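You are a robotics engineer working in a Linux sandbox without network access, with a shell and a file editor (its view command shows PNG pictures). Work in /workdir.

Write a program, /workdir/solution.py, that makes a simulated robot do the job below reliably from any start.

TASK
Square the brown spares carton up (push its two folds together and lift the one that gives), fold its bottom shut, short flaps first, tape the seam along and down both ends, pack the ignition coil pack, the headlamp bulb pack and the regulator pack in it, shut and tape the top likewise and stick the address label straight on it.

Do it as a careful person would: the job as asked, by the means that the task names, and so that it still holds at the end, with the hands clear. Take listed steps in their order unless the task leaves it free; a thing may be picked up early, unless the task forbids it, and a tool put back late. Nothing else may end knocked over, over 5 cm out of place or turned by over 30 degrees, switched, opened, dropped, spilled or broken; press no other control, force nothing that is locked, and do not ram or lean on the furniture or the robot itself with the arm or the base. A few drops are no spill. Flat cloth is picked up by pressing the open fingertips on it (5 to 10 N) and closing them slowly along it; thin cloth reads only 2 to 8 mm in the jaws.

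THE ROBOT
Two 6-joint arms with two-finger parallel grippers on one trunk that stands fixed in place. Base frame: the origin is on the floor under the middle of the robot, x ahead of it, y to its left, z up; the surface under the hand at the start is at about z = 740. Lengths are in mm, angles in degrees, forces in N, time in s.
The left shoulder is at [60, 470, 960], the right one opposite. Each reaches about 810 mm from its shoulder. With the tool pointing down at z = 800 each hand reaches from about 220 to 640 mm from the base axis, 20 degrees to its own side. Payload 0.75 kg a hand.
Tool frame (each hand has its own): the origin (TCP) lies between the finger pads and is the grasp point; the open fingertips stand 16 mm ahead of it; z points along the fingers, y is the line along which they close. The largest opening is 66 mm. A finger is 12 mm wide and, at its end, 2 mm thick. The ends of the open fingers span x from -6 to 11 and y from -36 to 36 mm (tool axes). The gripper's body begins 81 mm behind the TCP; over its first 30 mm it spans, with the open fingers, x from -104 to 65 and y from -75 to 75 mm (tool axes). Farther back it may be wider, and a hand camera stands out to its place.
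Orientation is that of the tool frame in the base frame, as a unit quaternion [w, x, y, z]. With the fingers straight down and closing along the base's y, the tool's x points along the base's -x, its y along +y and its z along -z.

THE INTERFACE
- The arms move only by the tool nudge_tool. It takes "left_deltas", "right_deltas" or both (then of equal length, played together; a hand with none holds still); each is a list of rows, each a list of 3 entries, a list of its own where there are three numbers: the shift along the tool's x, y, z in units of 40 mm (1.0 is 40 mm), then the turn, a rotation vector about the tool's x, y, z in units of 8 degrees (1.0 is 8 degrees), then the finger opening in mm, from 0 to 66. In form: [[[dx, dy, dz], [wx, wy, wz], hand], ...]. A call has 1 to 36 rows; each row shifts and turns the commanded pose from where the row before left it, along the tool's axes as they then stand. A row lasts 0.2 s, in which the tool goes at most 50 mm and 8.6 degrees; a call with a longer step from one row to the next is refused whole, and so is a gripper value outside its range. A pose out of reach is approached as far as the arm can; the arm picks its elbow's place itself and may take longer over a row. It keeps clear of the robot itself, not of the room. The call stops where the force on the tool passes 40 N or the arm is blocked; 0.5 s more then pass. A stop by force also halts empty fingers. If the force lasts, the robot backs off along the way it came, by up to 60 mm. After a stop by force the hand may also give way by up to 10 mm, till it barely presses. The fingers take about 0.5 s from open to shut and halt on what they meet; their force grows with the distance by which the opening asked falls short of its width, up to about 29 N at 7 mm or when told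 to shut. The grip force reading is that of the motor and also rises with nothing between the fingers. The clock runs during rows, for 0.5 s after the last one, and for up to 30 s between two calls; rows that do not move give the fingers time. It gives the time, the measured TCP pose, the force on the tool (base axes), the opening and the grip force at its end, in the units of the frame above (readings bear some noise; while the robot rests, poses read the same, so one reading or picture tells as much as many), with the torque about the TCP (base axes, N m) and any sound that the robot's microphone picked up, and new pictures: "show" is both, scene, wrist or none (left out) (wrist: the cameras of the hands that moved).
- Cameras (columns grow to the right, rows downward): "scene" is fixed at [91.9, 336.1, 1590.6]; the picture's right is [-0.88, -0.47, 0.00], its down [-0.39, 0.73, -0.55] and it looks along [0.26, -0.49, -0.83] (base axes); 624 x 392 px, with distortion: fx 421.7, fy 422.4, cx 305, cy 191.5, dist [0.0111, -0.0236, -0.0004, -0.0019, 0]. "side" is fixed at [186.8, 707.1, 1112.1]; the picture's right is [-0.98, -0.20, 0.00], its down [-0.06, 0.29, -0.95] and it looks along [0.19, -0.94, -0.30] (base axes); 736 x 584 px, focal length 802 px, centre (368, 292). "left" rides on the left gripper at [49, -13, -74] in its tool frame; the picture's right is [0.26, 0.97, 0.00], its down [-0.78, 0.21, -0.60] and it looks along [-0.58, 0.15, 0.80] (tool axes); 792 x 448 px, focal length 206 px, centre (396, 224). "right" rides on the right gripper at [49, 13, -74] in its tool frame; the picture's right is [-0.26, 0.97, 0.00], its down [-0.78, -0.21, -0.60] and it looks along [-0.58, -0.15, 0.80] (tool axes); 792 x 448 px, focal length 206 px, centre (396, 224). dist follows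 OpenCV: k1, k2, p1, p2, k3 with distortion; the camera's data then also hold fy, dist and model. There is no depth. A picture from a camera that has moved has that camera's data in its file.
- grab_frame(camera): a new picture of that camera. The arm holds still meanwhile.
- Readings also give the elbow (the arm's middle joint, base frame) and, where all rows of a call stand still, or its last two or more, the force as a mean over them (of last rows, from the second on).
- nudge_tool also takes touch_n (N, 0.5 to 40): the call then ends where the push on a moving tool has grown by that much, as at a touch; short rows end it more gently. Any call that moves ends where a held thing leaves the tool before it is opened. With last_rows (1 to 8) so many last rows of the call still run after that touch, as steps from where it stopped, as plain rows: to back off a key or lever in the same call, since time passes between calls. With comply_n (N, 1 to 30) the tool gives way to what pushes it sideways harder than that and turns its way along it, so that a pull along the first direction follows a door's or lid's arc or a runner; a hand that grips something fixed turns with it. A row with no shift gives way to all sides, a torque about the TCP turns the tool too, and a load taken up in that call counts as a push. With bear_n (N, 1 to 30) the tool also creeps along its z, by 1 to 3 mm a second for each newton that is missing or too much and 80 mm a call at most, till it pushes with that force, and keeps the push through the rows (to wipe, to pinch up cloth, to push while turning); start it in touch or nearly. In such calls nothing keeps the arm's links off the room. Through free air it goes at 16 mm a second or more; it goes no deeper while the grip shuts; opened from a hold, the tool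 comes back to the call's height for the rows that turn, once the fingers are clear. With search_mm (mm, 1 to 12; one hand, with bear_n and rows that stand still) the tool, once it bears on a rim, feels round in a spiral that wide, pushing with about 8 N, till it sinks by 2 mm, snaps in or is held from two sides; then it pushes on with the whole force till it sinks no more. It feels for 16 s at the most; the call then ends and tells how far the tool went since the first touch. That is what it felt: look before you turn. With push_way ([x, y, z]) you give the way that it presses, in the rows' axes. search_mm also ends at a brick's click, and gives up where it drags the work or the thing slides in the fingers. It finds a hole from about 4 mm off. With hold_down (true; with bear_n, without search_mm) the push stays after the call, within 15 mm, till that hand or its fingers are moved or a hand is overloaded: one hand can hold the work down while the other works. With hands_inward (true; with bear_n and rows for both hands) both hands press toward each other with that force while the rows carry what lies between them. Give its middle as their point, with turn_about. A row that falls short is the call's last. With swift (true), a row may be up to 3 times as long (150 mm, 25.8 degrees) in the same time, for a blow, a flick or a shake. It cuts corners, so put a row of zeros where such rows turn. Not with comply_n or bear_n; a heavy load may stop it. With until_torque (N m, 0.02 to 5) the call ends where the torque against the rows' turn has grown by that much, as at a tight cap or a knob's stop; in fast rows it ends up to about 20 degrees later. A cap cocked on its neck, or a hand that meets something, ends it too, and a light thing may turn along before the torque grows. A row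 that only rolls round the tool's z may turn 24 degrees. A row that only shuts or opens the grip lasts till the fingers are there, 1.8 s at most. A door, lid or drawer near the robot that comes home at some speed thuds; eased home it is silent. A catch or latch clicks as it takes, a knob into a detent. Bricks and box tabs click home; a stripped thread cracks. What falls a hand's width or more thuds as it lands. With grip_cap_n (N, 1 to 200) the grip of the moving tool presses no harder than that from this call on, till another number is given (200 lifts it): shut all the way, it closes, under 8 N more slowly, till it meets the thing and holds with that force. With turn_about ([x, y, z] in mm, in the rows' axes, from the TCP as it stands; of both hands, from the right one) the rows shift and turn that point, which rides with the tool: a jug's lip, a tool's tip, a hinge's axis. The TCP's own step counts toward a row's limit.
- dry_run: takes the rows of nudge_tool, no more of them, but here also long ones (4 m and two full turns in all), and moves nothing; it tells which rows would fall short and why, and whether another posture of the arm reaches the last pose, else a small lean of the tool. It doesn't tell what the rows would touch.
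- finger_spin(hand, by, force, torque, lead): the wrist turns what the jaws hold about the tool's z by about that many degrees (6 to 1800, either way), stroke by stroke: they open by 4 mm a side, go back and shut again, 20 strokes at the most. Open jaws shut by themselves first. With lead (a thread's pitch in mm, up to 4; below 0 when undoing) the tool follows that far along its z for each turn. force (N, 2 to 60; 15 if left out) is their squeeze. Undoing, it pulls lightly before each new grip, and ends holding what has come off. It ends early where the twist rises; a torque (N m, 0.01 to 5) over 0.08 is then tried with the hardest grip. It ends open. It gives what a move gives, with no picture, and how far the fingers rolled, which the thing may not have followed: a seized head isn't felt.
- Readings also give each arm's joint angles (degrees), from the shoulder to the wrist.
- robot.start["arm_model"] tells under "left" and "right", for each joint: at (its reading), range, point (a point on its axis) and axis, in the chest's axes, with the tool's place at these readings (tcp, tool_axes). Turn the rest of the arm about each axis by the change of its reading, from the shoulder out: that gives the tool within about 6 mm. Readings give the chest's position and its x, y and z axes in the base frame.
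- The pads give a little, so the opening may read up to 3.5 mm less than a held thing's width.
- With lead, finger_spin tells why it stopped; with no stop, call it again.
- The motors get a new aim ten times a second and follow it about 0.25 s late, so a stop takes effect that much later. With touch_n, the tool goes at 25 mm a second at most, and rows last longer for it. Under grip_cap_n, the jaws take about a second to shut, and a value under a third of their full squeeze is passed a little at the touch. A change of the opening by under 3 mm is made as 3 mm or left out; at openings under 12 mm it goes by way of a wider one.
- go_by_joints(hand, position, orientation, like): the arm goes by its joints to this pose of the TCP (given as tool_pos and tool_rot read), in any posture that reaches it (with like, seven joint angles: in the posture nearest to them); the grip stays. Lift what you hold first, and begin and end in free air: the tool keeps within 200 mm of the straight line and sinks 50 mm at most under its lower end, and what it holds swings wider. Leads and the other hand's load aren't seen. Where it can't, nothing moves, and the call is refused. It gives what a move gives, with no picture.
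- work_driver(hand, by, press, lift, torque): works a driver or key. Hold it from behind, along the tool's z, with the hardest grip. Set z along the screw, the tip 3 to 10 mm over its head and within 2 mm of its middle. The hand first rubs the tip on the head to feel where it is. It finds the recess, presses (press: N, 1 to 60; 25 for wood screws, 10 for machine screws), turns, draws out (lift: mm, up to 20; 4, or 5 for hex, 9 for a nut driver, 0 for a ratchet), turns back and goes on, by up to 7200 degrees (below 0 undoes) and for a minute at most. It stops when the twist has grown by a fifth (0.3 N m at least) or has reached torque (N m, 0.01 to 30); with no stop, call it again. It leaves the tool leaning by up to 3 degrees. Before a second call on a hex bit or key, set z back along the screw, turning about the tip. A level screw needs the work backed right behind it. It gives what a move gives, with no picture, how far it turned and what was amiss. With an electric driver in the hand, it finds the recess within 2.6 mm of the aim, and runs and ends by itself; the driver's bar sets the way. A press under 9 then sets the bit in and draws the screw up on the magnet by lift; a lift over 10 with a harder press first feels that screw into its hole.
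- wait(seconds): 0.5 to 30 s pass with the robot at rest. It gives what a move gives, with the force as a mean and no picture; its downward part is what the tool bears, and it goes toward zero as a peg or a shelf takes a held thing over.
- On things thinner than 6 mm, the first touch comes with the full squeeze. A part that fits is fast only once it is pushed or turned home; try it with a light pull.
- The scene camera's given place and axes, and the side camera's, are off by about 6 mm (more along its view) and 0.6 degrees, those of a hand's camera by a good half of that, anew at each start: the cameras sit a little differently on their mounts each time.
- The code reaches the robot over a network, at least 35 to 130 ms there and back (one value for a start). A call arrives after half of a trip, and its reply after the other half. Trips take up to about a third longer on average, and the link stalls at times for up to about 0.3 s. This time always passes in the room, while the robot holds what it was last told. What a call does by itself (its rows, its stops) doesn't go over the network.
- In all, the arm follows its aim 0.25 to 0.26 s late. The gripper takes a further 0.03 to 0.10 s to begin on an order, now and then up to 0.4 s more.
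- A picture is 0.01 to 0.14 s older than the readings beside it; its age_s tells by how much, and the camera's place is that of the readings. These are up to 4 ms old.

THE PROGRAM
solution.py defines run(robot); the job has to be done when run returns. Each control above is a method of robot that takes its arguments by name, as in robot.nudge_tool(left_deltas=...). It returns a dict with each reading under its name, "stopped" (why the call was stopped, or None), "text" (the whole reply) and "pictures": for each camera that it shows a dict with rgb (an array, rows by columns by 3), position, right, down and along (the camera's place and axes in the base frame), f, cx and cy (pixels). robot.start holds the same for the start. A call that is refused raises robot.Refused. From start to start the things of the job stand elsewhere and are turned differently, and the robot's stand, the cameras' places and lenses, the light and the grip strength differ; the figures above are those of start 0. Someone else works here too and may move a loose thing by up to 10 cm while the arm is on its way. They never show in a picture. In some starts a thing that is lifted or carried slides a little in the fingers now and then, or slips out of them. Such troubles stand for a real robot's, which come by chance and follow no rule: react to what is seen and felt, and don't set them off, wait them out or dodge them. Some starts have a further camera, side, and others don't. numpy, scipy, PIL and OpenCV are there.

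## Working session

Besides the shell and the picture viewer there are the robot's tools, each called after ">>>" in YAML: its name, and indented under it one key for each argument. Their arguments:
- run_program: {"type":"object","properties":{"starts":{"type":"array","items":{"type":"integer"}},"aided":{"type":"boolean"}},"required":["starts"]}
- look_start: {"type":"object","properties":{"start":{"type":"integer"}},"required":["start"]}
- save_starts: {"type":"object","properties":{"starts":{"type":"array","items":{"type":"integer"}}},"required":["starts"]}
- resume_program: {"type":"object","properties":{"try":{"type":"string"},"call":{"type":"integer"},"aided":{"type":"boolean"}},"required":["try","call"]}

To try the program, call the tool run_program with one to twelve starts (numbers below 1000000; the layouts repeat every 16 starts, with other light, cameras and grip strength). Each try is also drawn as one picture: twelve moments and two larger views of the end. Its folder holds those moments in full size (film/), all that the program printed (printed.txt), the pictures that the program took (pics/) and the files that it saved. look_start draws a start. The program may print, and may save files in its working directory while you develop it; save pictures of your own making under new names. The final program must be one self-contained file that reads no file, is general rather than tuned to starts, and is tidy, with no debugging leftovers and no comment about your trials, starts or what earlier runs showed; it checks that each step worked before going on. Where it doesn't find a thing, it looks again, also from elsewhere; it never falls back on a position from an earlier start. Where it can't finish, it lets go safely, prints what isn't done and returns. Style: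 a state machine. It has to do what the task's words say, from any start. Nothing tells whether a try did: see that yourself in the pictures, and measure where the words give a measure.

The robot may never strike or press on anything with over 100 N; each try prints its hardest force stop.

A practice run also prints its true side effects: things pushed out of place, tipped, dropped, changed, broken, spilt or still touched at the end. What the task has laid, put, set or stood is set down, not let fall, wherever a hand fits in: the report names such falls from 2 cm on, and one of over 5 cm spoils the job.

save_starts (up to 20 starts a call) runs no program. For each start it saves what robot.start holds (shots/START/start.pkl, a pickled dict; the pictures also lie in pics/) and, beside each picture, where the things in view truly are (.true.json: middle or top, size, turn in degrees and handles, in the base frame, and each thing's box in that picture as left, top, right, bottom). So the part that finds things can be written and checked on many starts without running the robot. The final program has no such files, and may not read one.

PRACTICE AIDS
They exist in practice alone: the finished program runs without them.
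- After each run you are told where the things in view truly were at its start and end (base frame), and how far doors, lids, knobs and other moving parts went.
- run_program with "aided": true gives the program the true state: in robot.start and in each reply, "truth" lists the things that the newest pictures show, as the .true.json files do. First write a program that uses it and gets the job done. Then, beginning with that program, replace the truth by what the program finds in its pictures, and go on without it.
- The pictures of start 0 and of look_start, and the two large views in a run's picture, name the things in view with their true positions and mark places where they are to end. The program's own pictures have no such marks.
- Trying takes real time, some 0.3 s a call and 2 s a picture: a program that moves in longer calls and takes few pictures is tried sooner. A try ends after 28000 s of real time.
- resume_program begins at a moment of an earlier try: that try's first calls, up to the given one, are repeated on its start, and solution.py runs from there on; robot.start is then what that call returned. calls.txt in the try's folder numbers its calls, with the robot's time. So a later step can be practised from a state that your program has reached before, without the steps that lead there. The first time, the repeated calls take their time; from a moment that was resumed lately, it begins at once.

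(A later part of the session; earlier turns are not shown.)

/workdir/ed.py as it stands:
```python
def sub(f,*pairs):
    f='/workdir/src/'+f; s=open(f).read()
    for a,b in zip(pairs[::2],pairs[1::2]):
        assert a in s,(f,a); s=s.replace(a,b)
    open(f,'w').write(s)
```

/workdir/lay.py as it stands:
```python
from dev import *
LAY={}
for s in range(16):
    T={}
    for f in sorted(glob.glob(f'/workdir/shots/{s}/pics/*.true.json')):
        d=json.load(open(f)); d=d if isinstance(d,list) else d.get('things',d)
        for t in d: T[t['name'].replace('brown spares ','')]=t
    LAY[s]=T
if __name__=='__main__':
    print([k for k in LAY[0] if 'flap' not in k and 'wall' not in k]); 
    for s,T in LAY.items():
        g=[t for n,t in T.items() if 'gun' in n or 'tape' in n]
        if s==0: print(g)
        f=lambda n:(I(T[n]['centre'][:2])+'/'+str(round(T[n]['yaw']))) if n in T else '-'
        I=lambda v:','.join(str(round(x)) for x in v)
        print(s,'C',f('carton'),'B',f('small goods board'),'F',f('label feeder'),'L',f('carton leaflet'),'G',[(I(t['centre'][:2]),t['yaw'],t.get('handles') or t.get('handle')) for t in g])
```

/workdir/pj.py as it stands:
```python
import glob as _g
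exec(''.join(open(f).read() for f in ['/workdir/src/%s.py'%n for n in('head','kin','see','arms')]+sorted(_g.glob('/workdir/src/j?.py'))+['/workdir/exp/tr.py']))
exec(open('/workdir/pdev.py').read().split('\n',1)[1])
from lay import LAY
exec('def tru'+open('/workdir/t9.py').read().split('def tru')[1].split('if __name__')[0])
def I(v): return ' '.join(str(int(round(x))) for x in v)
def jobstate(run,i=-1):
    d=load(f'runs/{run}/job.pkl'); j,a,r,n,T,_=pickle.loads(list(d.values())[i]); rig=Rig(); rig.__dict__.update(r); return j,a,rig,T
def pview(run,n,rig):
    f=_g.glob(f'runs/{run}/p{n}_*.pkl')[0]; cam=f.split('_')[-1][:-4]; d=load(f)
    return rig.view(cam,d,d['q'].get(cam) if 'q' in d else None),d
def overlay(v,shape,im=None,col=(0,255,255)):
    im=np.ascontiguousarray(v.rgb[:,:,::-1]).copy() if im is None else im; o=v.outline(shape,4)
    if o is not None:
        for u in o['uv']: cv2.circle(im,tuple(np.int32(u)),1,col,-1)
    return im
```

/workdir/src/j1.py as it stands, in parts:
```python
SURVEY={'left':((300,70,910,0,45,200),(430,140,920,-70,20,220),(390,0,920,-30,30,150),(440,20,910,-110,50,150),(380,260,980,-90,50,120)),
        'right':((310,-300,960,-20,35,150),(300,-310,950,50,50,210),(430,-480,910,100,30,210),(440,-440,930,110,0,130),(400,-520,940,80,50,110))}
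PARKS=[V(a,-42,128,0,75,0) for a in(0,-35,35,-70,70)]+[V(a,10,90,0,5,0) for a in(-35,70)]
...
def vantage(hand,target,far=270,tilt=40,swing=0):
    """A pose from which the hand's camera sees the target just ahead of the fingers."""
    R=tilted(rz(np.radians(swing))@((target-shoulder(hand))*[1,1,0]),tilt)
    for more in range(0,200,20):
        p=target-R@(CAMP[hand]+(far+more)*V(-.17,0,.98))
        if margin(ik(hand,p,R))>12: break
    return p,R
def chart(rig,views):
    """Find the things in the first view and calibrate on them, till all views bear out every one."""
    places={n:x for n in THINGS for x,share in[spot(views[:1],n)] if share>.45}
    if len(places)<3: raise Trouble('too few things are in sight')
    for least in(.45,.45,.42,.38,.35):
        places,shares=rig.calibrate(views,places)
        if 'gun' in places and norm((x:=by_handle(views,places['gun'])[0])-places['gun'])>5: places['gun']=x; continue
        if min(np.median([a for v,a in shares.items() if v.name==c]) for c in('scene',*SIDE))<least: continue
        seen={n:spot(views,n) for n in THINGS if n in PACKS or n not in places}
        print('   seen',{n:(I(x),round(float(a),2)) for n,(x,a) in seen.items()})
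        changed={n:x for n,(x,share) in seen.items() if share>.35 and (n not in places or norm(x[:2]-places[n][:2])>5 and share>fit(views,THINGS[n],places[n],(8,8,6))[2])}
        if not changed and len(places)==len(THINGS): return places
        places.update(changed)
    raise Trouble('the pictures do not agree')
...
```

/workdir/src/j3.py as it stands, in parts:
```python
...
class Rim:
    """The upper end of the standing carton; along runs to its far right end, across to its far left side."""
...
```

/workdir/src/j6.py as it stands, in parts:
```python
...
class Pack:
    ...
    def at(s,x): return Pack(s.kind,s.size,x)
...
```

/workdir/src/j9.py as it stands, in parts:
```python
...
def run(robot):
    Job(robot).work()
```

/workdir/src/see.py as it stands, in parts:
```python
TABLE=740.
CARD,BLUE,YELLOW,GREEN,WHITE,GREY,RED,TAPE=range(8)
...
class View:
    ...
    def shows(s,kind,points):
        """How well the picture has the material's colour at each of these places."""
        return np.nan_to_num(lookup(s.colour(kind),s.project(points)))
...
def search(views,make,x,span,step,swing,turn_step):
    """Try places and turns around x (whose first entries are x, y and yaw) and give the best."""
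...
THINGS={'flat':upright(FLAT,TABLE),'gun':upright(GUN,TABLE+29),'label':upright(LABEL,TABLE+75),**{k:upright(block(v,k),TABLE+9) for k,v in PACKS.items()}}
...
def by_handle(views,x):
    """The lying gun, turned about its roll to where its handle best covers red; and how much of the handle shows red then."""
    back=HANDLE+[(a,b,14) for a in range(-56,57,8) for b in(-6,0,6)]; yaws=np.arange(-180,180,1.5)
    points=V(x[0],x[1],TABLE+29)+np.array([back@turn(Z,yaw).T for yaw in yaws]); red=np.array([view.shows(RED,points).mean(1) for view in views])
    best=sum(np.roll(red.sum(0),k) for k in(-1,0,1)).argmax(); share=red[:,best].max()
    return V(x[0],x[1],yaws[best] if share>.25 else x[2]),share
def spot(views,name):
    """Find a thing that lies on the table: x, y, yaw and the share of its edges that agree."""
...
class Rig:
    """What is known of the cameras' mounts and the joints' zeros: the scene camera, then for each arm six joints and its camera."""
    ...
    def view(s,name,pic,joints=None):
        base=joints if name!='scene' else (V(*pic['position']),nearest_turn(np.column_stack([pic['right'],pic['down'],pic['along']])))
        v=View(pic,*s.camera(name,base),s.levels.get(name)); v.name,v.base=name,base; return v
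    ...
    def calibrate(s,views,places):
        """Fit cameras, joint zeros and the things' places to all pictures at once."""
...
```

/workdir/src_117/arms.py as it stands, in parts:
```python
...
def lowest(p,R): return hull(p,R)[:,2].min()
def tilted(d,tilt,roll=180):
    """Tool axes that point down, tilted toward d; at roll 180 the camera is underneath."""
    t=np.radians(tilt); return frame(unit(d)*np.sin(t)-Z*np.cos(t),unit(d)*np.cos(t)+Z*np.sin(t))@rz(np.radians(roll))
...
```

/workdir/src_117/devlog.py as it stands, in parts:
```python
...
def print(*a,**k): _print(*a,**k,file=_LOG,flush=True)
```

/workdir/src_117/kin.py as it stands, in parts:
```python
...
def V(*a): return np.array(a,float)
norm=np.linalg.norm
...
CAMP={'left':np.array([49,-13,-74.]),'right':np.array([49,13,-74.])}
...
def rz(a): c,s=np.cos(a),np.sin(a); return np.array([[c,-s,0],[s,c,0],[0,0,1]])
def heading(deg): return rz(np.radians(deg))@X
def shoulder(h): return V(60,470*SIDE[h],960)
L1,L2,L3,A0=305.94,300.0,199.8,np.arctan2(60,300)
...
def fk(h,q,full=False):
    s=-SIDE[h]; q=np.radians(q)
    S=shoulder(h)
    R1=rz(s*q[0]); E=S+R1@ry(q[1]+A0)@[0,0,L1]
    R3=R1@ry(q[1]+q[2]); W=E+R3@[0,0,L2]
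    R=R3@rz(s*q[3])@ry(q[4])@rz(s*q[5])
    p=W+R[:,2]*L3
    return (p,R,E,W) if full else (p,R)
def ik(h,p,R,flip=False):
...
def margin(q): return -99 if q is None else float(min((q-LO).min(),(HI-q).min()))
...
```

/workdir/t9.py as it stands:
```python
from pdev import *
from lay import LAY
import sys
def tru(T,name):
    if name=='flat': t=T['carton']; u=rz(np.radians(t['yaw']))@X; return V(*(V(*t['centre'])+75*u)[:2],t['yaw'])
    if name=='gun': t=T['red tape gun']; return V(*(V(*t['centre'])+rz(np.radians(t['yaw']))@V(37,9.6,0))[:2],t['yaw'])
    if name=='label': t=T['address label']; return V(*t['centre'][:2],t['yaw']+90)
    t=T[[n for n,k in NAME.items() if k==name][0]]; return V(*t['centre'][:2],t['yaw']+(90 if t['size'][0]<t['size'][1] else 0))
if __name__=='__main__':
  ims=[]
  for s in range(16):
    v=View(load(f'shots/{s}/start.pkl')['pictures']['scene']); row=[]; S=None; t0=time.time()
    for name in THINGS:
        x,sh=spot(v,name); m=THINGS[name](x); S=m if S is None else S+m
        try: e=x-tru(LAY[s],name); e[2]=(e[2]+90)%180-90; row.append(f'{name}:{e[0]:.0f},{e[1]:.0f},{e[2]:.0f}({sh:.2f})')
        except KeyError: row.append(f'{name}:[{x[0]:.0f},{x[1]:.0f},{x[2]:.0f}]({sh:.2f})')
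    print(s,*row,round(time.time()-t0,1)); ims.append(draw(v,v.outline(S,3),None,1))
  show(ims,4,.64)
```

```bash
cd /workdir; cat src/arms.py src/kin.py src/j9.py; cat s4.py s11.py mk.sh
```

```text
class Trouble(Exception):
    """A step did not go as planned."""
class OutOfReach(Trouble):
    """A hand cannot get to a pose."""
class Dropped(Trouble):
    """A held thing left the fingers."""
STIFF=V(105,265,220,45,45,12)
PLAY=V(.33,.55,.5,.3,.2,.35); SAG=V(0,.15,.15,0,0,0)
BODY=[(x,y,z) for y in range(-75,76,25) for x,z in((-19,-81),(19,-81),(-30,-108),(30,-108))]+[(x,y,z) for y in(-24,0,24) for x,z in(
      (56,-68),(63,-80),(-104,-105),(-85,-98),(-66,-108),(-106,-128),(34,-160),(-34,-160),(35,-230),(-35,-230))]
FINGER=np.array([(2+side*wide,thick,z) for side in(-1,0,1) for wide,thick,z in((8,2,16),(14,12,-5),(21,21,-25),(27,25,-40),(26,25,-53),(25,25,-67))])
def hull(p,R,gap=66):
    """Points on the outside of a hand."""
    finger=FINGER+Y*gap/2; return p+np.vstack([BODY,finger,finger*[1,-1,1]])@R.T
def clearance(shape,poses):
    """Least distance between the hand, at any of the waypoints, and the shape."""
    return shape.distance(np.vstack([hull(*w[:3]) for w in poses]))
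def lowest(p,R): return hull(p,R)[:,2].min()
def tilted(d,tilt,roll=180):
    """Tool axes that point down, tilted toward d; at roll 180 the camera is underneath."""
    t=np.radians(tilt); return frame(unit(d)*np.sin(t)-Z*np.cos(t),unit(d)*np.cos(t)+Z*np.sin(t))@rz(np.radians(roll))
def tip(p,R): return p-R[:,2]*16,R
def slack(hand,poses,flip=False):
    """Least room to a joint limit along a list of poses, in degrees; below zero if out of reach."""
    q=ik(hand,*poses[0][:2],flip); least=margin(q)
    for w in poses[1:]:
        if q is None: break
        n=ikn(hand,*w[:2],q); least=min(least,margin(n) if n is None or np.abs(n-q).max()<70 else -50); q=n
    return least
def spare_reach(hand,p,R): return L1+L2-norm(p-R[:,2]*L3-shoulder(hand))
class Arms:
    """Moves both arms along waypoints (place, axes, opening, push), making up for joint zeros, friction and softness."""
    def __init__(s,robot,rig):
        s.robot,s.rig,s.now=robot,rig,robot.start
        s.gap={h:66 for h in SIDE}; s.load={h:(0,O) for h in SIDE}; s.below={h:O[None] for h in SIDE}; s.cmd,s.goal,s.way,s.push,s.trust={},{},{},{},{}
        s.reset()
    def reset(s,hands=SIDE):
        for h in hands: s.cmd[h],s.goal[h],s.way[h],s.push[h],s.trust[h]=s.reading(h),s.pose(h),np.zeros(6),np.zeros(6),1.
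    def reading(s,h): return V(*s.now[h+'_tool_pos']),q2R(s.now[h+'_tool_rot'])
    def raw(s,h):
        q=np.delete(s.now[h+'_joint angles'],2); n=ikn(h,*s.reading(h),q); return q if n is None else n
    def joints(s,h): return s.raw(h)+s.rig.zeros(h)[:6]
    def pose(s,h): return fk(h,s.joints(h))
    def error(s,h): return s.pose(h)[0]-s.goal[h][0]
    def opening(s,h): return s.now[h+'_finger_gap']
    def laden(s,h): return s.load[h][0]>0
    def carry(s,h,weight=0,outline=O[None]):
        """Note what the hand holds: its weight and points on its outside, in the tool frame."""
        s.load[h]=weight,outline.mean(0); s.below[h]=outline
    def bend(s,h,q,push):
        weight,at=s.load[h]; total=push+np.r_[Z*weight,np.cross(fk(h,q)[1]@at/1000,Z*weight)]
        return np.degrees(jac(h,q).T@total/STIFF) if total.any() else 0
    def commands(s,h,path):
        q=s.joints(h); way=s.way[h]; out=[]
        for w in path:
            n=ikn(h,w[0],w[1],q)
            if margin(n)<0: raise OutOfReach(f'the {h} hand cannot reach {np.round(w[0])}')
            way=np.clip(way+(n-q)/.15,-1,1); q=n; push=np.r_[w[3],O][:6] if len(w)>3 else s.push[h]
            out.append(fk(h,q-s.rig.zeros(h)[:6]+PLAY*way-SAG+s.bend(h,q,push))+(w[2] if len(w)>2 else None,way,push))
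        return out
    def send(s,**rows):
        s.now=s.robot.nudge_tool(**rows); why=s.now['stopped'] or ''; slipped='left the tool' in why
        lost=[h for h in SIDE if s.laden(h) and (s.opening(h)<10 or slipped and f'({h} hand)' in why)]
        for h in lost: s.carry(h)
        if why: s.reset([h for h in SIDE if not slipped or h+'_deltas' in rows])
        if slipped or lost: raise Dropped('what was held has left the fingers')
        if why: raise Trouble(why)
    def play(s,paths,free=SIDE):
        """Run dense paths together; hands named in free touch nothing, so what error they end with is corrected."""
        n=max(map(len,paths.values())); paths={h:v+[v[-1]]*(n-len(v)) for h,v in paths.items()}
        aims={h:s.commands(h,v) for h,v in paths.items()}
        for i in range(0,n,36):
            rows={}
            for h,v in aims.items():
                p,R=s.cmd[h]; rows[h+'_deltas']=[]
                for w in v[i:i+36]:
                    if w[2] is not None: s.gap[h]=w[2]
                    d=capped(R.T@(w[0]-p),49); r=capped(logR(R.T@w[1]),8.5)
                    rows[h+'_deltas'].append([(d/40).tolist(),(r/8).tolist(),float(s.gap[h])]); p,R=p+R@d,R@rv(r)
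                s.cmd[h],s.way[h],s.push[h],s.goal[h]=(p,R),w[3],w[4],paths[h][min(i+35,n-1)][:2]
            s.send(**rows)
        for h in paths:
            if h in free:
                p,R=s.pose(h); g=s.trust[h]; s.trust[h]=max(.35,g*.6)
                s.cmd[h]=(s.cmd[h][0]+g*capped(p-s.goal[h][0],12),rv(g*capped(logR(R@s.goal[h][1].T),3))@s.cmd[h][1])
    def line(s,h,points,step=30,turn=6,start=None):
        """Dense straight path through waypoints; an entry left out or None stays as it is."""
        p0,R0=start or s.goal[h]; f0=s.push[h]; out=[]
        for w in points:
            p1,R1,gap,f1=(tuple(w)+(None,)*3)[:4]
            p1=p0 if p1 is None else p1; R1=R0 if R1 is None else R1; f1=f0 if f1 is None else np.r_[f1,np.zeros(6-len(f1))]
            r=logR(R0.T@R1); n=max(1,int(np.ceil(max(norm(p1-p0)/step,norm(r)/turn,norm(f1-f0)/1.5))))
            out+=[(p0+(p1-p0)*i/n,R0@rv(r*i/n),gap,f0+(f1-f0)*i/n) for i in range(1,n+1)]; p0,R0,f0=p1,R1,f1
        return out
    def arc(s,h,p,R,flip=False,start=None):
        """Path on which every joint turns evenly."""
        q0=ikn(h,*(start or s.goal[h]),s.joints(h)); q1=ik(h,p,R,flip)
        if q0 is None or margin(q1)<0: raise OutOfReach(f'the {h} hand cannot reach {np.round(p)}')
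        n=max(2,int(np.abs(q1-q0).max()/10))
        while True:
            w=[fk(h,q0+(q1-q0)*i/n) for i in range(n+1)]
            if all(norm(a[0]-b[0])<38 and norm(logR(a[1].T@b[1]))<7 for a,b in zip(w,w[1:])): return w[1:]
            n+=1+n//8
    def over(s,h,p,R,floor,gap=None,flip=False):
        """Path to a pose that keeps the whole hand above the height floor on the way."""
        def up(p,R):
            rise=floor-min(lowest(p,R),(p+s.below[h]@R.T)[:,2].min()); p=p+Z*max(0,rise)
            return p+unit((shoulder(h)+R[:,2]*L3-p)*[1,1,0])*max(0,8-spare_reach(h,p,R))*1.2*(rise>0),R
        first=up(*s.goal[h])
        return s.line(h,[first+(None,O)]+[up(*w)+(gap,) for w in s.arc(h,*up(p,R),flip,first)]+[(p,R,gap)],40,7.5)
    def path(s,h,points,step=30,turn=6,free=SIDE): s.play({h:s.line(h,points,step,turn)},free)
    def approach(s,step=15,**ways):
        """Stop at each waypoint of a straight way and correct the error, so as to arrive exactly."""
        for points in zip(*ways.values()):
            for h in ways: s.trust[h]=max(s.trust[h],.85)
            s.play({h:s.line(h,[w],step) for h,w in zip(ways,points)})
    def both(s,left,right,step=30,turn=6,free=SIDE): s.play({'left':s.line('left',left,step,turn),'right':s.line('right',right,step,turn)},free)
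    def shift(s,h,d,step=30,free=SIDE): s.path(h,[(s.goal[h][0]+d,)],step,free=free)
    def grip(s,h,gap,cap=None,rows=1):
        s.gap[h]=gap; s.send(**{h+'_deltas':[[[0,0,0],[0,0,0],float(gap)]]*rows},**({'grip_cap_n':cap} if cap else {}))
X,Y,Z=np.eye(3); O=np.zeros(3)
def q2R(q): return Rot.from_quat([q[1],q[2],q[3],q[0]]).as_matrix()
def unit(v): v=np.asarray(v,float); return v/np.linalg.norm(v)
def V(*a): return np.array(a,float)
norm=np.linalg.norm
def capped(v,most): return v*min(1,most/(norm(v)+1e-9))
def frame(z,x):
    z=unit(z); x=np.asarray(x,float); x=unit(x-z*(x@z)); return np.column_stack([x,np.cross(z,x),z])
def rv(v): return Rot.from_rotvec(np.radians(v)).as_matrix()
def logR(R): return Rot.from_matrix(R).as_rotvec(degrees=True)
CAMP={'left':np.array([49,-13,-74.]),'right':np.array([49,13,-74.])}
CAMA={'left':np.array([[0.26,0.97,0],[-0.78,0.21,-0.6],[-0.58,0.15,0.8]]).T,'right':np.array([[-0.26,0.97,0],[-0.78,-0.21,-0.6],[-0.58,-0.15,0.8]]).T}
SIDE={'left':1,'right':-1}
def ry(a): c,s=np.cos(a),np.sin(a); return np.array([[c,0,s],[0,1,0],[-s,0,c]])
def rz(a): c,s=np.cos(a),np.sin(a); return np.array([[c,-s,0],[s,c,0],[0,0,1]])
def heading(deg): return rz(np.radians(deg))@X
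def shoulder(h): return V(60,470*SIDE[h],960)
L1,L2,L3,A0=305.94,300.0,199.8,np.arctan2(60,300)
LO=np.array([-175,-104,2,-175,-105,-175.]);HI=np.array([175,70,178,175,126,175.])
def fk(h,q,full=False):
    s=-SIDE[h]; q=np.radians(q)
    S=shoulder(h)
    R1=rz(s*q[0]); E=S+R1@ry(q[1]+A0)@[0,0,L1]
    R3=R1@ry(q[1]+q[2]); W=E+R3@[0,0,L2]
    R=R3@rz(s*q[3])@ry(q[4])@rz(s*q[5])
    p=W+R[:,2]*L3
    return (p,R,E,W) if full else (p,R)
def ik(h,p,R,flip=False):
    s=-SIDE[h]; S=shoulder(h)
    W=np.asarray(p,float)-R[:,2]*L3-S
    az=np.arctan2(W[1],W[0]); r=np.hypot(W[0],W[1]); d=np.hypot(r,W[2])
    c=(d*d-L1*L1-L2*L2)/(2*L1*L2)
    if abs(c)>1: return None
    b=np.arccos(c); up=np.arctan2(r,W[2])-np.arctan2(L2*np.sin(b),L1+L2*c)
    q2=up-A0; q3=b+A0
    M=(rz(az)@ry(q2+q3)).T@R
    q5=np.arccos(np.clip(M[2,2],-1,1)); q4=np.arctan2(M[1,2],M[0,2]); q6=np.arctan2(M[2,1],-M[2,0])
    if flip: q5,q4,q6=-q5,q4-np.copysign(np.pi,q4),q6-np.copysign(np.pi,q6)
    return np.degrees([s*az,q2,q3,s*q4,q5,s*q6])
def margin(q): return -99 if q is None else float(min((q-LO).min(),(HI-q).min()))
def ikn(h,p,R,near):
    a,b=ik(h,p,R),ik(h,p,R,True)
    if a is None: return None
    return min((a,b),key=lambda q:np.abs(q-near).sum())
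def jac(h,q):
    p,R=fk(h,q); cols=[]
    for d in np.eye(6)*.01:
        a,B=fk(h,q+d); cols.append(np.r_[(a-p)/1000/np.radians(.01),logR(B@R.T)/.01])
    return np.array(cols).T

RETRY={**dict.fromkeys(('square','reopen','upend'),'inspect'),**dict.fromkeys(('take_gun','aim_gun','hold_flaps','tape','tape_on','cut','put_gun'),'find_gun'),
       'place_box':'shift_box','short_flaps':'spread','crease_short':'next_fold','pack':'find_pack','stow':'find_pack',
       'lay_label':'press_label','press_label':'check_label'}
class Job(Looking,Erecting,Folding,Taping,Turning,Packing,Labelling):
    """The state machine: each state is a method that gives the name of the next one."""
    def __init__(s,robot):
        s.robot=robot; s.rig=Rig(); s.arms=Arms(robot,s.rig); s.state='survey'; s.failures=Counter(); s.places={}; s.unpacked=[]
        s.eye=s.end=s.failed=s.then=s.gun_rest=s.held=s.skew=None; s.strip_laid=False; s.taped_twice=set()
        s.todo=['squaring the carton','folding the bottom','taping the bottom','packing','folding the top','taping the top','sticking the label on straight']
    def tick(s,part):
        if part in s.todo: s.todo.remove(part)
    def let_go(s):
        """Take all push off and back the hands away; what is being carried stays in the hand."""
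        A=s.arms; A.both(*[[A.pose(h)+(None,O)] for h in SIDE],free=())
        for h in SIDE:
            if A.laden(h): continue
            if A.gap[h]==0 and A.opening(h)>1: A.grip(h,min(66,A.opening(h)+20),200)
            p,R=A.goal[h]; back=next((d for d in(100,60,30,15) if slack(h,[(p-R[:,2]*d+Z*5,R)])>0),0); A.path(h,[(p-R[:,2]*back+Z*5,R)],15,free=())
    def lay_down(s,hand):
        """Lower a pack until something bears it, and open the hand."""
        A=s.arms
        for _ in range(30):
            A.shift(hand,-Z*8,8,())
            if A.error(hand)[2]>7: break
        A.carry(hand); A.grip(hand,min(66,A.opening(hand)+12),200,2); A.shift(hand,Z*60,15,())
    def recover(s):
        """Get clear after a step has failed, and choose the state that takes the job up again."""
        A=s.arms; s.let_go()
        if s.gun_rest and A.laden('right'): return 'put_gun'
        if s.failed=='stow' and A.laden('right'): return 'stow'
        for h in filter(A.laden,SIDE): s.lay_down(h)
        return RETRY.get(s.failed,s.failed)
    def finish(s):
        """Put down what is still held, take the hands clear and tell what is not done."""
        with suppress(Trouble,s.robot.Refused):
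            if s.todo: s.let_go()
            if s.gun_rest and s.arms.laden('right'): s.put_gun()
            for h in filter(s.arms.laden,SIDE): s.lay_down(h)
            s.park(1000 if s.todo else 900); s.tell('n',('scene','side'))
        print('Not done: '+', '.join(s.todo) if s.todo else 'The job is done.')
    def step(s):
        try: s.state=getattr(s,s.state)()
        except (Trouble,s.robot.Refused) as trouble:
            print(f'{s.state}: {trouble}'); s.failures[s.state]+=1; s.tell('tr%d'%s.failures.total(),('scene','side','left','right'))
            if s.state!='recover': s.failed=s.state
            s.state='recover' if s.failures[s.state]<6 and s.failures.total()<16 else 'finish'
    def work(s):
        for steps in count():
            if not s.state: break
            if steps>150: s.state='finish'
            s.step()
def run(robot):
    Job(robot).work()
from pj import *
import sys,re
from multiprocessing import Pool
_cal=Rig.calibrate
def one(run):
    fs=sorted(glob.glob(f'runs/{run}/p*_*.pkl'),key=lambda f:int(re.search(r'/p(\d+)_',f)[1]))[SK:SK+11]; rig=Rig(); log=[]
    views=[pview(run,int(re.search(r'/p(\d+)_',f)[1]),rig)[0] for f in fs]; t0=time.time()
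    def cal(s,v,p):
        p,sh=_cal(s,v,p); log.append(I([100*a for a in sh.values()])); return p,sh
    Rig.calibrate=cal; pr=print; chart.__globals__['print']=lambda *a:log.append(' '.join(f'{n}:{s}' for n,(x,s) in a[1].items()))
    try:
        P=chart(rig,views); L=LAY[int(run.split('start')[1])%16]; E={}
        for n,x in P.items():
            try: e=x-tru(L,n); e[2]=(e[2]+90)%180-90; E[n]=I(e)
            except KeyError: pass
        out=', '.join(E.values())+' gun '+I(P['gun'])
    except Trouble as t: out='TROUBLE '+str(t)
    return f"{run} {time.time()-t0:.0f}s {out} || "+' | '.join(log)
SK=int(sys.argv[1])
with Pool(2) as p:
    for l in p.imap(one,sys.argv[2:]): print(l,flush=True)
from pj import *
import re
out=[]
for run in sorted(glob.glob('runs/112_*')+glob.glob('runs/122_*')):
    log=open(run+'/log.txt').read(); run=run[5:]; rig=jobstate(run)[2]; row=[]
    for n,x in re.findall(r'== take_gun.*\n   found (\d+) (\[.*?\])',log)[:4]:
        x=V(*eval(x)); y,red=by_handle([pview(run,int(n),rig)[0]],x); row.append(f'{y[2]-x[2]:.0f}/{red:.1f}')
    out.append(run[-2:]+':'+' '.join(row))
print(' | '.join(out))
#!/bin/bash
# mk.sh "until states" "patch code"
cd /workdir; cat src/{head,devlog,kin,see,arms}.py src/j?.py exp/tr.py src/dev.py > solution.py
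printf 'UNTIL="%s".split()\nPATCH="""%s"""\n' "$1" "$2" >> solution.py; python3 -m py_compile solution.py
```

```bash
cd /workdir; cat > s12.py <<'EOF'
from pj import *
import sys,re
from multiprocessing import Pool
def one(run):
    fs=sorted(glob.glob(f'runs/{run}/p*_*.pkl'),key=lambda f:int(re.search(r'/p(\d+)_',f)[1]))[:11]; rig=Rig(); log=[]
    views=[pview(run,int(re.search(r'/p(\d+)_',f)[1]),rig)[0] for f in fs]
    places={n:x for n in THINGS for x,share in[spot(views[:1],n)] if share>.45}
    if 'gun' not in places: return run+' no gun first'
    log.append('first '+I(places['gun']))
    for k in range(2):
        places,shares=rig.calibrate(views,places)
        g=places['gun']; per=[(v.name[0],)+tuple(np.round([by_handle([v],g)[0][2],by_handle([v],g)[1]],1)) for v in views if by_handle([v],g)[1]>.2]
        y,red=by_handle(views,g)
        log.append(f'cal {I(g)} handle {y[2]:.0f}/{red:.2f} '+' '.join(f'{a}{b:.0f}/{c}' for a,b,c in per))
        if norm(y-g)>5: places['gun']=y
    L=LAY[int(run.split('start')[1])%16]
    return run+' '+' | '.join(log)
with Pool(2) as p:
    for l in p.imap(one,sys.argv[1:]): print(l,flush=True)
EOF
export OMP_NUM_THREADS=1; python3 s12.py 122_start44 122_start47 122_start51 122_start52 122_start45 122_start46
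```

```text
122_start44 first 524 -620 17 | cal 517 -615 19 handle 8/0.87 s16/0.9 r8/0.9 l-6/0.7 l-12/0.7 r18/0.2 l2/0.8 | cal 516 -615 16 handle 6/0.87 s15/0.9 r8/0.9 l-9/0.7 l-4/0.7 r16/0.2 l-2/0.8
122_start47 first 486 -462 -7 | cal 488 -464 -7 handle -12/0.92 s-9/0.9 r-9/1.0 l-28/0.8 r-14/0.3 l-30/0.9 r-8/0.3 l-21/0.9 r-3/0.4 | cal 488 -464 -7 handle -12/0.92 s-9/0.9 r-9/1.0 l-28/0.8 r-14/0.3 l-30/0.9 r-8/0.3 l-21/0.9 r-3/0.4
122_start51 first 467 -538 -37 | cal 474 -535 -37 handle 6/0.92 r0/0.9 l-9/0.8 l-27/0.8 r8/0.9 l-3/0.9 r8/0.5 | cal 474 -534 8 handle 6/0.93 r0/0.9 l-9/0.8 l-26/0.8 r8/0.9 l-3/0.9 r8/0.4
122_start52 first 465 -475 13 | cal 458 -434 13 handle 4/0.87 s0/0.8 r12/0.7 l-4/0.8 l3/0.9 r13/0.2 l3/0.9 r18/0.5 | cal 459 -431 6 handle 8/0.90 s-3/0.8 r12/0.7 l4/0.8 l8/0.9 l6/0.9 r18/0.5
122_start45 first 491 -552 2 | cal 488 -535 3 handle 0/0.90 s0/0.9 r2/0.9 l-14/0.8 l-16/0.8 r2/0.8 l-18/0.8 r4/0.5 | cal 488 -535 3 handle 0/0.90 s0/0.9 r2/0.9 l-18/0.8 l-18/0.8 r2/0.8 l-18/0.8 r4/0.5
122_start46 first 500 -482 34 | cal 494 -474 34 handle 33/0.96 s32/0.9 r22/0.8 l24/0.7 l30/0.8 r33/1.0 l24/0.7 | cal 495 -475 33 handle 33/0.96 s32/0.9 r22/0.8 l27/0.7 l32/0.8 r33/1.0 l24/0.7
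```

```bash
cd /workdir; python3 - <<'EOF'
from ed import sub
sub('see.py',"red=np.array([view.shows(RED,points).mean(1) for view in views])","red=np.array([view.shows(RED,points).mean(1)*(view.p[2]-TABLE>.6*norm(view.p[:2]-x[:2])) for view in views])")
sub('j1.py',"-places['gun'])>5: places['gun']=x; continue","-places['gun'])>15: places['gun']=x; continue")
EOF
export OMP_NUM_THREADS=1; python3 s4.py 0 $(cd runs; ls -d 122_start* 112_start*) | cut -c1-150; python3 s11.py
```

```text
112_start32 21s 1 -1 0, -2 0 0, -1 -1 0, -1 -1 0, -1 -1 0 gun 452 -534 11 || 87 78 65 81 61 0 0 60 0 88 0 | 86 75 61 83 58 55 61 62 53 89 67 | 1:0.74 
112_start33 28s 7 1 1, 4 2 0, 4 1 1, 5 1 1, 4 1 1 gun 540 -475 20 || 79 48 84 82 71 62 72 55 65 87 75 | 1:0.7 2:0.87 3:0.69 | 80 58 84 88 76 67 70 59 
112_start34 14s -2 0 0, -4 2 0, -3 1 0, -2 0 0, -3 0 0 gun 505 -506 16 || 89 73 83 83 72 63 70 60 68 82 79 | 1:0.78 2:0.86 3:0.71
112_start35 22s 5 2 0, 2 2 0, 2 1 1, 2 1 0, 2 1 0 gun 474 -535 8 || 85 67 71 82 0 68 0 60 0 83 0 | 84 68 71 82 62 69 63 63 51 83 72 | 1:0.77 2:0.87 3:
112_start36 23s 3 8 0, 0 10 0, -1 10 0, 0 9 1, 0 9 0 gun 458 -429 13 || 87 58 72 0 70 0 65 0 67 65 0 | 85 57 72 66 67 55 64 36 61 65 70 | 1:0.74 2:0.6
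112_start37 24s -2 -4 0, 0 -3 0, 1 -2 -1, 0 -1 -1, 0 -2 0 gun 487 -452 19 || 86 0 75 84 0 66 0 56 0 71 0 | 86 59 76 82 72 64 68 56 60 69 63 | 1:0.64 2
112_start38 15s -2 -5 1, -4 -3 0, -4 -4 0, -4 -4 0, -4 -4 0 gun 481 -509 31 || 76 63 76 87 62 60 56 51 65 77 73 | 1:0.7 2:0.83 3:0.67
112_start39 14s -7 -1 0, -7 0 0, -7 -4 1, -7 -2 1, -7 -2 1 gun 490 -441 36 || 81 61 78 74 71 74 64 53 65 78 71 | 1:0.81 2:0.75 3:0.8
112_start40 26s 4 4 0, 0 5 1, -1 1 1, 1 1 1, 0 2 1 gun 464 -515 18 || 76 66 78 74 71 47 61 71 49 74 54 | 1:0.68 2:0.84 3:0.69 | 78 79 80 92 72 60 58 6
112_start41 14s 13 4 1, 18 -1 1, 7 6 1, 7 3 1, 9 2 1, 9 3 1 gun 514 -520 8 || 85 58 58 70 69 47 57 56 33 80 51 | 1:0.71 2:0.82 3:0.59
112_start42 15s 2 -5 0, 1 -3 0, 2 -3 -1, 2 -2 -1, 1 -3 0 gun 524 -556 12 || 86 63 67 84 70 66 47 79 55 88 70 | 1:0.75 2:0.76 3:0.73
112_start43 24s 7 1 0, 4 1 0, 4 0 0, 4 0 0, 5 0 0 gun 444 -575 19 || 88 79 66 91 58 65 54 65 56 86 58 | gun:0.57 1:0.68 2:0.87 3:0.71 | 88 75 75 86 50
122_start44 13s -3 0 0, -4 0 -1, -3 -1 0, -3 0 1, -4 0 1 gun 517 -615 19 || 82 72 78 85 63 69 67 72 60 88 72 | 1:0.71 2:0.83 3:0.72
122_start45 15s -1 4 0, -3 3 0, -3 3 0, 0 2 0, -3 2 0 gun 488 -535 3 || 81 57 64 62 71 51 75 55 57 72 59 | 1:0.68 2:0.75 3:0.58
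122_start46 15s -2 -1 1, -4 -1 1, -3 -2 0, -3 -2 0, -4 -2 0 gun 494 -474 34 || 87 53 66 81 71 62 65 54 54 72 80 | 1:0.66 2:0.81 3:0.64
122_start47 15s -3 3 1, -8 3 1, -3 -2 0, -7 0 1, -6 0 0 gun 488 -464 -7 || 83 61 53 84 64 68 57 67 45 67 69 | 1:0.61 2:0.74 3:0.67
122_start48 14s 0 -1 0, -3 0 0, -2 -2 0, -1 -2 0, 3 -1 0 gun 452 -534 11 || 87 64 72 77 72 48 72 59 58 79 65 | 1:0.72 2:0.79 3:0.67
122_start49 15s 6 1 1, 2 2 0, 3 0 1, 5 1 1, 3 1 1 gun 540 -476 20 || 85 57 80 84 70 62 63 54 57 80 75 | 1:0.63 2:0.85 3:0.63
122_start50 15s -1 0 0, -3 1 0, -3 0 0, -2 0 0, -2 0 -1 gun 505 -506 16 || 84 68 79 75 68 56 66 58 63 76 75 | 1:0.63 2:0.81 3:0.59
122_start51 25s 4 3 0, 1 2 0, 0 1 1, 1 0 1, 1 1 0 gun 474 -534 8 || 82 71 47 83 62 72 59 55 52 80 46 | 84 67 75 86 62 70 69 63 65 82 75 | 1:0.73 2:0.8
122_start52 23s 4 6 0, 2 9 0, 1 9 0, 3 8 0, 3 8 0 gun 459 -431 13 || 80 82 75 0 0 0 0 0 67 75 0 | 81 73 73 74 68 66 62 38 63 71 72 | 1:0.71 2:0.72 3:0
122_start53 15s -2 -5 0, 1 -5 0, 3 -4 -1, 2 -2 -1, 1 -4 -1 gun 486 -453 19 || 83 61 79 84 72 69 67 57 68 73 63 | 1:0.65 2:0.81 3:0.64
122_start54 14s -2 -4 1, -5 -3 0, -5 -4 1, -5 -4 0, -5 -3 0 gun 481 -508 31 || 80 63 80 77 68 59 61 52 67 72 79 | 1:0.7 2:0.84 3:0.66
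122_start55 15s -6 -2 0, -6 -2 0, -6 -4 0, -6 -2 1, -6 -2 0 gun 490 -443 36 || 77 50 72 80 65 72 57 58 61 82 74 | 1:0.81 2:0.69 3:0.74
32:-0/0.7 1/0.7 | 33:1/0.8 | 34:1/0.8 1/0.7 | 35:-0/0.7 1/0.7 | 36:-0/0.7 1/0.7 | 37: | 38:-0/0.8 -0/0.8 | 39:-0/0.8 0/0.9 -0/0.7 | 40: | 41:0/0.7 0/0.7 | 42:1/0.7 1/0.7 | 43:1/0.8 | 44:0/0.7 0/0.7 | 45:0/0.7 -0/0.6 | 46:-1/0.8 -1/0.7 | 47:1/0.6 1/0.6 | 48:0/0.7 0/0.7 | 49:-0/0.7 -0/0.7 | 50:1/0.8 1/0.7 | 51:31/0.8 32/0.6 34/0.6 36/0.6 | 52:-0/0.7 -0/0.9 -0/0.7 0/0.2 | 53:1/0.8 0/0.7 | 54:-0/0.8 -0/0.8 | 55:0/0.8
```

```bash
cd /workdir; ls runs | tail -3; tail -40 runs/123_start52/log.txt | cut -c1-220
```

```text
122_start54
122_start55
123_start52
   T tr3 c 364 -189 866 l -41/0 hz -1.00 th 87 B 44/47/95/94 T 0/1/0/0 | l e 0 0 0 f 1 -2 -1 g66 r e 0 0 0 f 0 0 -2 g66
== recover call 151 t=322 real=26
== find_gun call 158 t=327 real=29
   >> 162 right hand out of reach, approached as far as the arm can: row 15 (row 15: the arm would meet the robot's body; short by 23.0 mm and 0.0 degrees)
   >> 165 right hand out of reach, approached as far as the arm can: row 23 (row 23: joint 5 at its end (1 is at the shoulder); short by 4.0 mm and 6.0 degrees)
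  STOP 167 stopped in row 14 (right hand): the arm was blocked; the commanded pose is now the measured one
find_gun: stopped in row 14 (right hand): the arm was blocked; the commanded pose is now the measured one
   T tr4 c 364 -189 866 l -41/0 hz -1.00 th 87 B 44/47/95/94 T -/1/0/0 | l e 0 0 0 f 1 -2 -1 g66 r e 0 0 0 f 0 0 -2 g66
== recover call 167 t=357 real=53
== find_gun call 174 t=362 real=56
   >> 178 right hand out of reach, approached as far as the arm can: row 15 (row 15: the arm would meet the robot's body; short by 22.0 mm and 0.0 degrees)
   >> 181 right hand out of reach, approached as far as the arm can: row 23 (row 23: joint 5 at its end (1 is at the shoulder); short by 3.0 mm and 3.0 degrees)
  STOP 183 stopped in row 14 (right hand): the arm was blocked; the commanded pose is now the measured one
find_gun: stopped in row 14 (right hand): the arm was blocked; the commanded pose is now the measured one
   T tr5 c 364 -189 866 l -41/0 hz -1.00 th 87 B 44/47/95/94 T -/1/0/0 | l e 0 0 0 f 1 -2 -1 g66 r e 0 0 0 f 0 0 -2 g66
== recover call 183 t=393 real=82
== find_gun call 190 t=398 real=86
   >> 194 right hand out of reach, approached as far as the arm can: row 15 (row 15: the arm would meet the robot's body; short by 24.0 mm and 0.0 degrees)
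   >> 197 right hand out of reach, approached as far as the arm can: row 22 (row 22: joint 5 at its end (1 is at the shoulder); short by 3.0 mm and 3.0 degrees)
  STOP 199 stopped in row 13 (right hand): the arm was blocked (upper arm on something outside); the commanded pose is now the measured one
find_gun: stopped in row 13 (right hand): the arm was blocked (upper arm on something outside); the commanded pose is now the measured one
   T tr6 c 364 -189 866 l -41/0 hz -1.00 th 87 B 44/47/95/94 T -/1/0/0 | l e 0 0 0 f 1 -2 -1 g66 r e 0 0 0 f 0 0 -2 g66
== recover call 199 t=428 real=112
== find_gun call 206 t=433 real=116
   >> 210 right hand out of reach, approached as far as the arm can: row 15 (row 15: the arm would meet the robot's body; short by 26.0 mm and 0.0 degrees)
   >> 213 right hand out of reach, approached as far as the arm can: row 22 (row 22: joint 5 at its end (1 is at the shoulder); short by 4.0 mm and 6.0 degrees)
  STOP 215 stopped in row 13 (right hand): the arm was blocked (upper arm on something outside); the commanded pose is now the measured one
find_gun: stopped in row 13 (right hand): the arm was blocked (upper arm on something outside); the commanded pose is now the measured one
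   T tr7 c 364 -189 866 l -41/0 hz -1.00 th 87 B 44/47/95/94 T -/1/0/0 | l e 0 0 0 f 1 -2 -1 g66 r e 0 0 0 f 0 0 -2 g66
== recover call 215 t=464 real=140
== find_gun call 222 t=469 real=143
   >> 226 right hand out of reach, approached as far as the arm can: row 15 (row 15: the arm would meet the robot's body; short by 26.0 mm and 0.0 degrees)
   >> 229 right hand out of reach, approached as far as the arm can: row 21 (row 21: joint 5 at its end (1 is at the shoulder); short by 3.0 mm and 3.0 degrees)
  STOP 231 stopped in row 13 (right hand): the arm was blocked (upper arm on something outside); the commanded pose is now the measured one
find_gun: stopped in row 13 (right hand): the arm was blocked (upper arm on something outside); the commanded pose is now the measured one
   T tr8 c 364 -189 866 l -41/0 hz -1.00 th 87 B 44/47/95/94 T -/1/0/0 | l e 0 0 0 f 1 -2 -1 g66 r e 0 0 0 f 0 0 -2 g66
== finish call 231 t=500 real=168
   T n c 364 -189 866 l -41/0 hz -1.00 th 87 B 44/47/95/94 T -/1/0/0 | l e -2 -1 4 f 0 1 0 g66 r e -1 -1 -3 f 0 0 0 g66
Not done: taping the bottom, packing, folding the top, taping the top, sticking the label on straight
== end call 242 t=515 real=180
```

```bash
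cd /workdir; cat > s13.py <<'EOF'
from pj import *
def info(h,p,R):
    q=ik(h,p,R)
    if q is None: return 'none'
    _,_,E,W=fk(h,q,True); return f"r{norm((W-shoulder(h))[:2]):.0f} q {I(q)} E {I(E)} W {I(W)}"
for h in SURVEY:
    for w in SURVEY[h]: print(h,info(h,V(*w[:3]),tilted(heading(w[3]),*w[4:])))
for q in PARKS: print('park',info('right',*fk('right',q)))
for t in ((432,-476,790),(450,-600,790),(520,-420,790),(400,-200,790),(330,-100,790)):
    for sw in(-35,0,35): print(t,sw,info('right',*vantage('right',V(*t),swing=sw)))
rim=Rim(V(364,-189,-41,87,90,90,90,90,0,0,0,0),'bottom')
print(info('left',*vantage('left',rim.at(-110,0,0),230,30)),info('right',*vantage('right',rim.at(110,0,0),190,5,95)))
EOF
python3 s13.py; grep -n "vantage(" src/j*.py | cut -c1-230; grep -n "look_round" src/j*.py | cut -c1-250
```

```text
left r412 q 76 21 103 -54 58 88 E 99 312 1219 W 159 70 1051
left r437 q 37 20 92 14 51 -79 E 186 373 1221 W 407 204 1108
left r486 q 60 30 79 -20 46 71 E 161 296 1190 W 303 50 1093
left r530 q 35 43 67 54 66 -66 E 262 327 1140 W 492 164 1038
left r325 q 10 1 119 57 64 -49 E 124 459 1259 W 380 413 1108
right r253 q 56 -13 132 -40 59 66 E 54 -479 1266 W 202 -261 1124
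right r148 q 17 -30 155 69 27 -59 E -34 -498 1250 W 202 -427 1078
right r402 q -16 16 103 28 76 -96 E 196 -508 1231 W 447 -578 1083
right r381 q 5 9 104 0 67 -155 E 165 -462 1247 W 440 -440 1130
right r372 q -33 13 112 45 83 160 E 166 -538 1239 W 373 -671 1068
park r143 q 0 -42 128 0 75 0 E -96 -470 1223 W 203 -470 1244
park r143 q -35 -42 128 0 75 0 E -68 -380 1223 W 177 -552 1244
park r143 q 35 -42 128 0 75 0 E -68 -560 1223 W 177 -388 1244
park r143 q -70 -42 128 0 75 0 E 7 -323 1223 W 109 -604 1244
park r143 q 70 -42 128 0 75 0 E 7 -617 1223 W 109 -336 1244
park r407 q -35 10 90 0 5 0 E 151 -534 1245 W 393 -703 1193
park r407 q 70 10 90 0 5 0 E 98 -366 1245 W 199 -88 1193
(432, -476, 790) -35 r208 q 38 -18 143 -50 54 104 E 31 -493 1264 W 223 -341 1091
(432, -476, 790) 0 r124 q -7 -39 157 10 23 -14 E -80 -453 1232 W 183 -485 1091
(432, -476, 790) 35 r233 q -42 -13 139 50 55 -106 E 52 -463 1266 W 233 -626 1091
(450, -600, 790) -35 r240 q 15 -12 138 -51 50 101 E 56 -471 1266 W 291 -408 1091
(450, -600, 790) 0 r163 q -23 -28 151 10 18 -13 E -23 -435 1252 W 210 -534 1091
(450, -600, 790) 35 r264 q -54 -8 133 51 52 -102 E 72 -486 1265 W 215 -683 1091
(520, -420, 790) -35 r284 q 34 -4 129 -51 47 96 E 92 -448 1263 W 296 -312 1091
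(520, -420, 790) 0 r215 q 3 -17 142 9 15 -11 E 30 -471 1264 W 274 -460 1091
(520, -420, 790) 35 r307 q -24 0 124 51 49 -97 E 115 -494 1260 W 342 -594 1091
(400, -200, 790) -35 r259 q 69 -8 134 -51 49 99 E 65 -456 1266 W 153 -228 1091
(400, -200, 790) 0 r186 q 34 -23 147 9 16 -12 E 9 -505 1260 W 213 -365 1091
(400, -200, 790) 35 r283 q 6 -4 129 51 50 -100 E 97 -466 1264 W 342 -442 1091
(330, -100, 790) -35 r280 q 82 -5 130 -51 47 97 E 65 -436 1264 W 99 -193 1091
(330, -100, 790) 0 r210 q 50 -18 143 9 15 -11 E 37 -497 1264 W 194 -308 1091
(330, -100, 790) 35 r303 q 24 -1 125 51 49 -98 E 111 -448 1261 W 338 -349 1091
r460 q 68 20 69 1 61 -2 E 121 322 1221 W 234 44 1226 r454 q 27 19 70 5 91 -96 E 197 -400 1224 W 464 -263 1229
src/j1.py:10:def vantage(hand,target,far=270,tilt=40,swing=0):
src/j1.py:45:            if swing is not None: A.play({h:A.over(h,*vantage(h,target,swing=swing*SIDE[h]),floor) for h in home})
src/j1.py:60:            with suppress(OutOfReach): A.play({h:A.over(h,*vantage(h,place,swing=swing),floor)}); views.append(s.view(h))
src/j2.py:59:        A.play({'left':A.over('left',*vantage('left',V(*x[:2],TABLE),400),880),'right':A.over('right',*press(x,110)[:2],850,66)})
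src/j2.py:104:        A.path('left',[(p-u*6+Z*12,),(p-u*60+Z*160,),vantage('left',c+Z*75,400)+(66,)],free=()); s.tell()
src/j3.py:74:            A.play({'right':A.over('right',*rim.on_wall(side,120)[:2],rim.c[2]+95,50),'left':A.over('left',*vantage('left',rim.c,430),rim.c[2]+95,66)})
src/j3.py:118:        A.play({h:A.over(h,*at(90,46,clear)[:2],rim.c[2]+85,46),'left':A.over('left',*vantage('left',rim.c,430),rim.c[2]+100)})
src/j4.py:109:        poses={'left':vantage('left',rim.at(-110,0,0),230,30),'right':vantage('right',rim.at(110,0,0),190,5,95)}
src/j7.py:28:        A.play({h:A.over(h,*at(45,55),905),'right':A.over('right',*vantage('right',rim.c,330),900,44)}); rim=s.find_box(1); s.tell('m0',('scene','side',h,'right'))
src/j7.py:43:        A=s.arms; rim=Rim(s.places['box'],s.end); A.play({h:A.over(h,*vantage(h,rim.c,300),900,66) for h in SIDE}); rim=s.find_box(1)
src/j1.py:56:    def look_round(s,target,floor):
src/j2.py:111:        views,middle=s.look_round(lambda scene:patch([scene],CARD,250,TABLE+60,(280,600,-450,50)),1000); found=[]
src/j4.py:37:        x,share=spot(s.look_round(near,HEIGHT[s.end]+130)[0],'gun'); print('   gun',I(x),round(share,2))
src/j6.py:125:        s.unpacked=s.sort_out(s.look_round(lambda scene:patch([scene],pack.kind,60,TABLE+35,PACK_AREA),940)[0],pack.kind); return 'pack'
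```

```bash
cd /workdir; grep -n "^HEIGHT" src/*.py | cut -c1-200; python3 - <<'EOF'
from ed import sub
sub('j1.py','''    R=tilted(rz(np.radians(swing))@((target-shoulder(hand))*[1,1,0]),tilt)
    for more in range(0,200,20):
        p=target-R@(CAMP[hand]+(far+more)*V(-.17,0,.98))
        if margin(ik(hand,p,R))>12: break
    return p,R''','''    R=tilted(rz(np.radians(swing))@((target-shoulder(hand))*[1,1,0]),tilt)
    for more in range(0,200,20):
        p=target-R@(CAMP[hand]+(far+more)*V(-.17,0,.98))
        if margin(ik(hand,p,R))>12: break
    cramped=norm((p-R[:,2]*L3-shoulder(hand))[:2])<220
    return vantage(hand,target,far,tilt-5,swing) if cramped and tilt>0 else(p,R)''')
sub('j1.py',"*vantage(h,place,swing=swing),floor)","*vantage(h,place,max(270,floor-place[2]+80),swing=swing),floor)")
EOF
cat > s13.py <<'EOF'
from pj import *
def info(h,p,R):
    q=ik(h,p,R)
    if q is None: return 'none'
    _,_,E,W=fk(h,q,True); return f"r{norm((W-shoulder(h))[:2]):.0f} tilt {np.degrees(np.arccos(-R[2,2])):.0f} low {lowest(p,R):.0f} q {I(q)} E {I(E)} W {I(W)}"
for t,fl in (((432,-476,790),1040),((450,-600,790),1040),((330,-420,790),1040),((400,-200,800),1000),((330,-100,775),940)):
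    for sw in(-35,0,35): print(t,sw,info('right',*vantage('right',V(*t),max(270,fl-t[2]+80),swing=sw)))
for r in ('122_start44','122_start45','122_start46'):
    P=jobstate(r,-1)[1]; b=P['box'] if isinstance(P,dict) else None
    rim=Rim(b,'top'); print(I(rim.c),info('right',*vantage('right',rim.c,330)),'|',info('right',*vantage('right',rim.c,300)))
EOF
./mk.sh "" ""; python3 s13.py
```

```text
src/j3.py:2:HEIGHT={'bottom':866.,'top':792.3}; FOLDED,CREASED=28,72
(432, -476, 790) -35 r228 tilt 25 low 994 q 26 -24 126 -24 67 69 E 1 -498 1259 W 265 -371 1194
(432, -476, 790) 0 r249 tilt 15 low 1011 q -4 -20 118 1 67 -3 E 12 -467 1262 W 309 -487 1222
(432, -476, 790) 35 r227 tilt 40 low 958 q -53 -19 136 44 68 -106 E 35 -436 1263 W 196 -652 1130
(450, -600, 790) -35 r227 tilt 40 low 958 q 26 -19 136 -45 63 100 E 22 -488 1263 W 264 -371 1130
(450, -600, 790) 0 r251 tilt 20 low 1003 q -21 -20 120 1 60 -3 E 19 -454 1263 W 294 -562 1210
(450, -600, 790) 35 r252 tilt 40 low 958 q -64 -14 131 45 64 -101 E 53 -457 1266 W 172 -696 1130
(330, -420, 790) -35 r230 tilt 5 low 1021 q 14 -24 118 -3 82 39 E -7 -487 1258 W 283 -413 1237
(330, -420, 790) 0 r229 tilt 5 low 1021 q 7 -25 119 0 81 -3 E -10 -479 1258 W 287 -441 1237
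(330, -420, 790) 35 r221 tilt 10 low 1017 q -5 -26 121 8 79 -52 E -18 -463 1256 W 280 -490 1231
(400, -200, 800) -35 r256 tilt 40 low 936 q 71 -11 133 -49 52 96 E 60 -469 1266 W 145 -228 1107
(400, -200, 800) 0 r236 tilt 30 low 955 q 35 -19 132 3 37 -5 E 26 -494 1263 W 252 -334 1147
(400, -200, 800) 35 r280 tilt 40 low 936 q 4 -7 128 48 53 -98 E 85 -468 1265 W 340 -449 1107
(330, -100, 775) -35 r280 tilt 40 low 904 q 82 -3 131 -54 45 100 E 66 -425 1263 W 99 -193 1076
(330, -100, 775) 0 r237 tilt 35 low 914 q 51 -13 138 5 21 -7 E 53 -478 1266 W 210 -286 1097
(330, -100, 775) 35 r303 tilt 40 low 904 q 24 1 126 53 47 -101 E 120 -444 1259 W 338 -349 1076Traceback (most recent call last):
  File "/workdir/s13.py", line 9, in <module>
    P=jobstate(r,-1)[1]; b=P['box'] if isinstance(P,dict) else None
                           ~^^^^^^^
KeyError: 'box'
```

```bash
cd /workdir; grep -h "T m0" runs/122_*/log.txt | cut -c1-60; cat > s13.py <<'EOF'
from pj import *
for t in ((420,-40,800),(400,-60,800),(380,-100,800)):
    for far in (330,300):
        p,R=vantage('right',V(*t),far); print(t,far,round(np.degrees(np.arccos(-R[2,2]))),I(p))
EOF
python3 s13.py; ./mk.sh "" "AIDED=True; UNTIL=['swing','spread']"
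```

```text
(420, -40, 800) 330 40 324 -175 986
(420, -40, 800) 300 40 338 -158 967
(400, -60, 800) 330 40 304 -196 986
(400, -60, 800) 300 40 319 -178 967
(380, -100, 800) 330 35 292 -221 1000
(380, -100, 800) 300 35 306 -205 979
```

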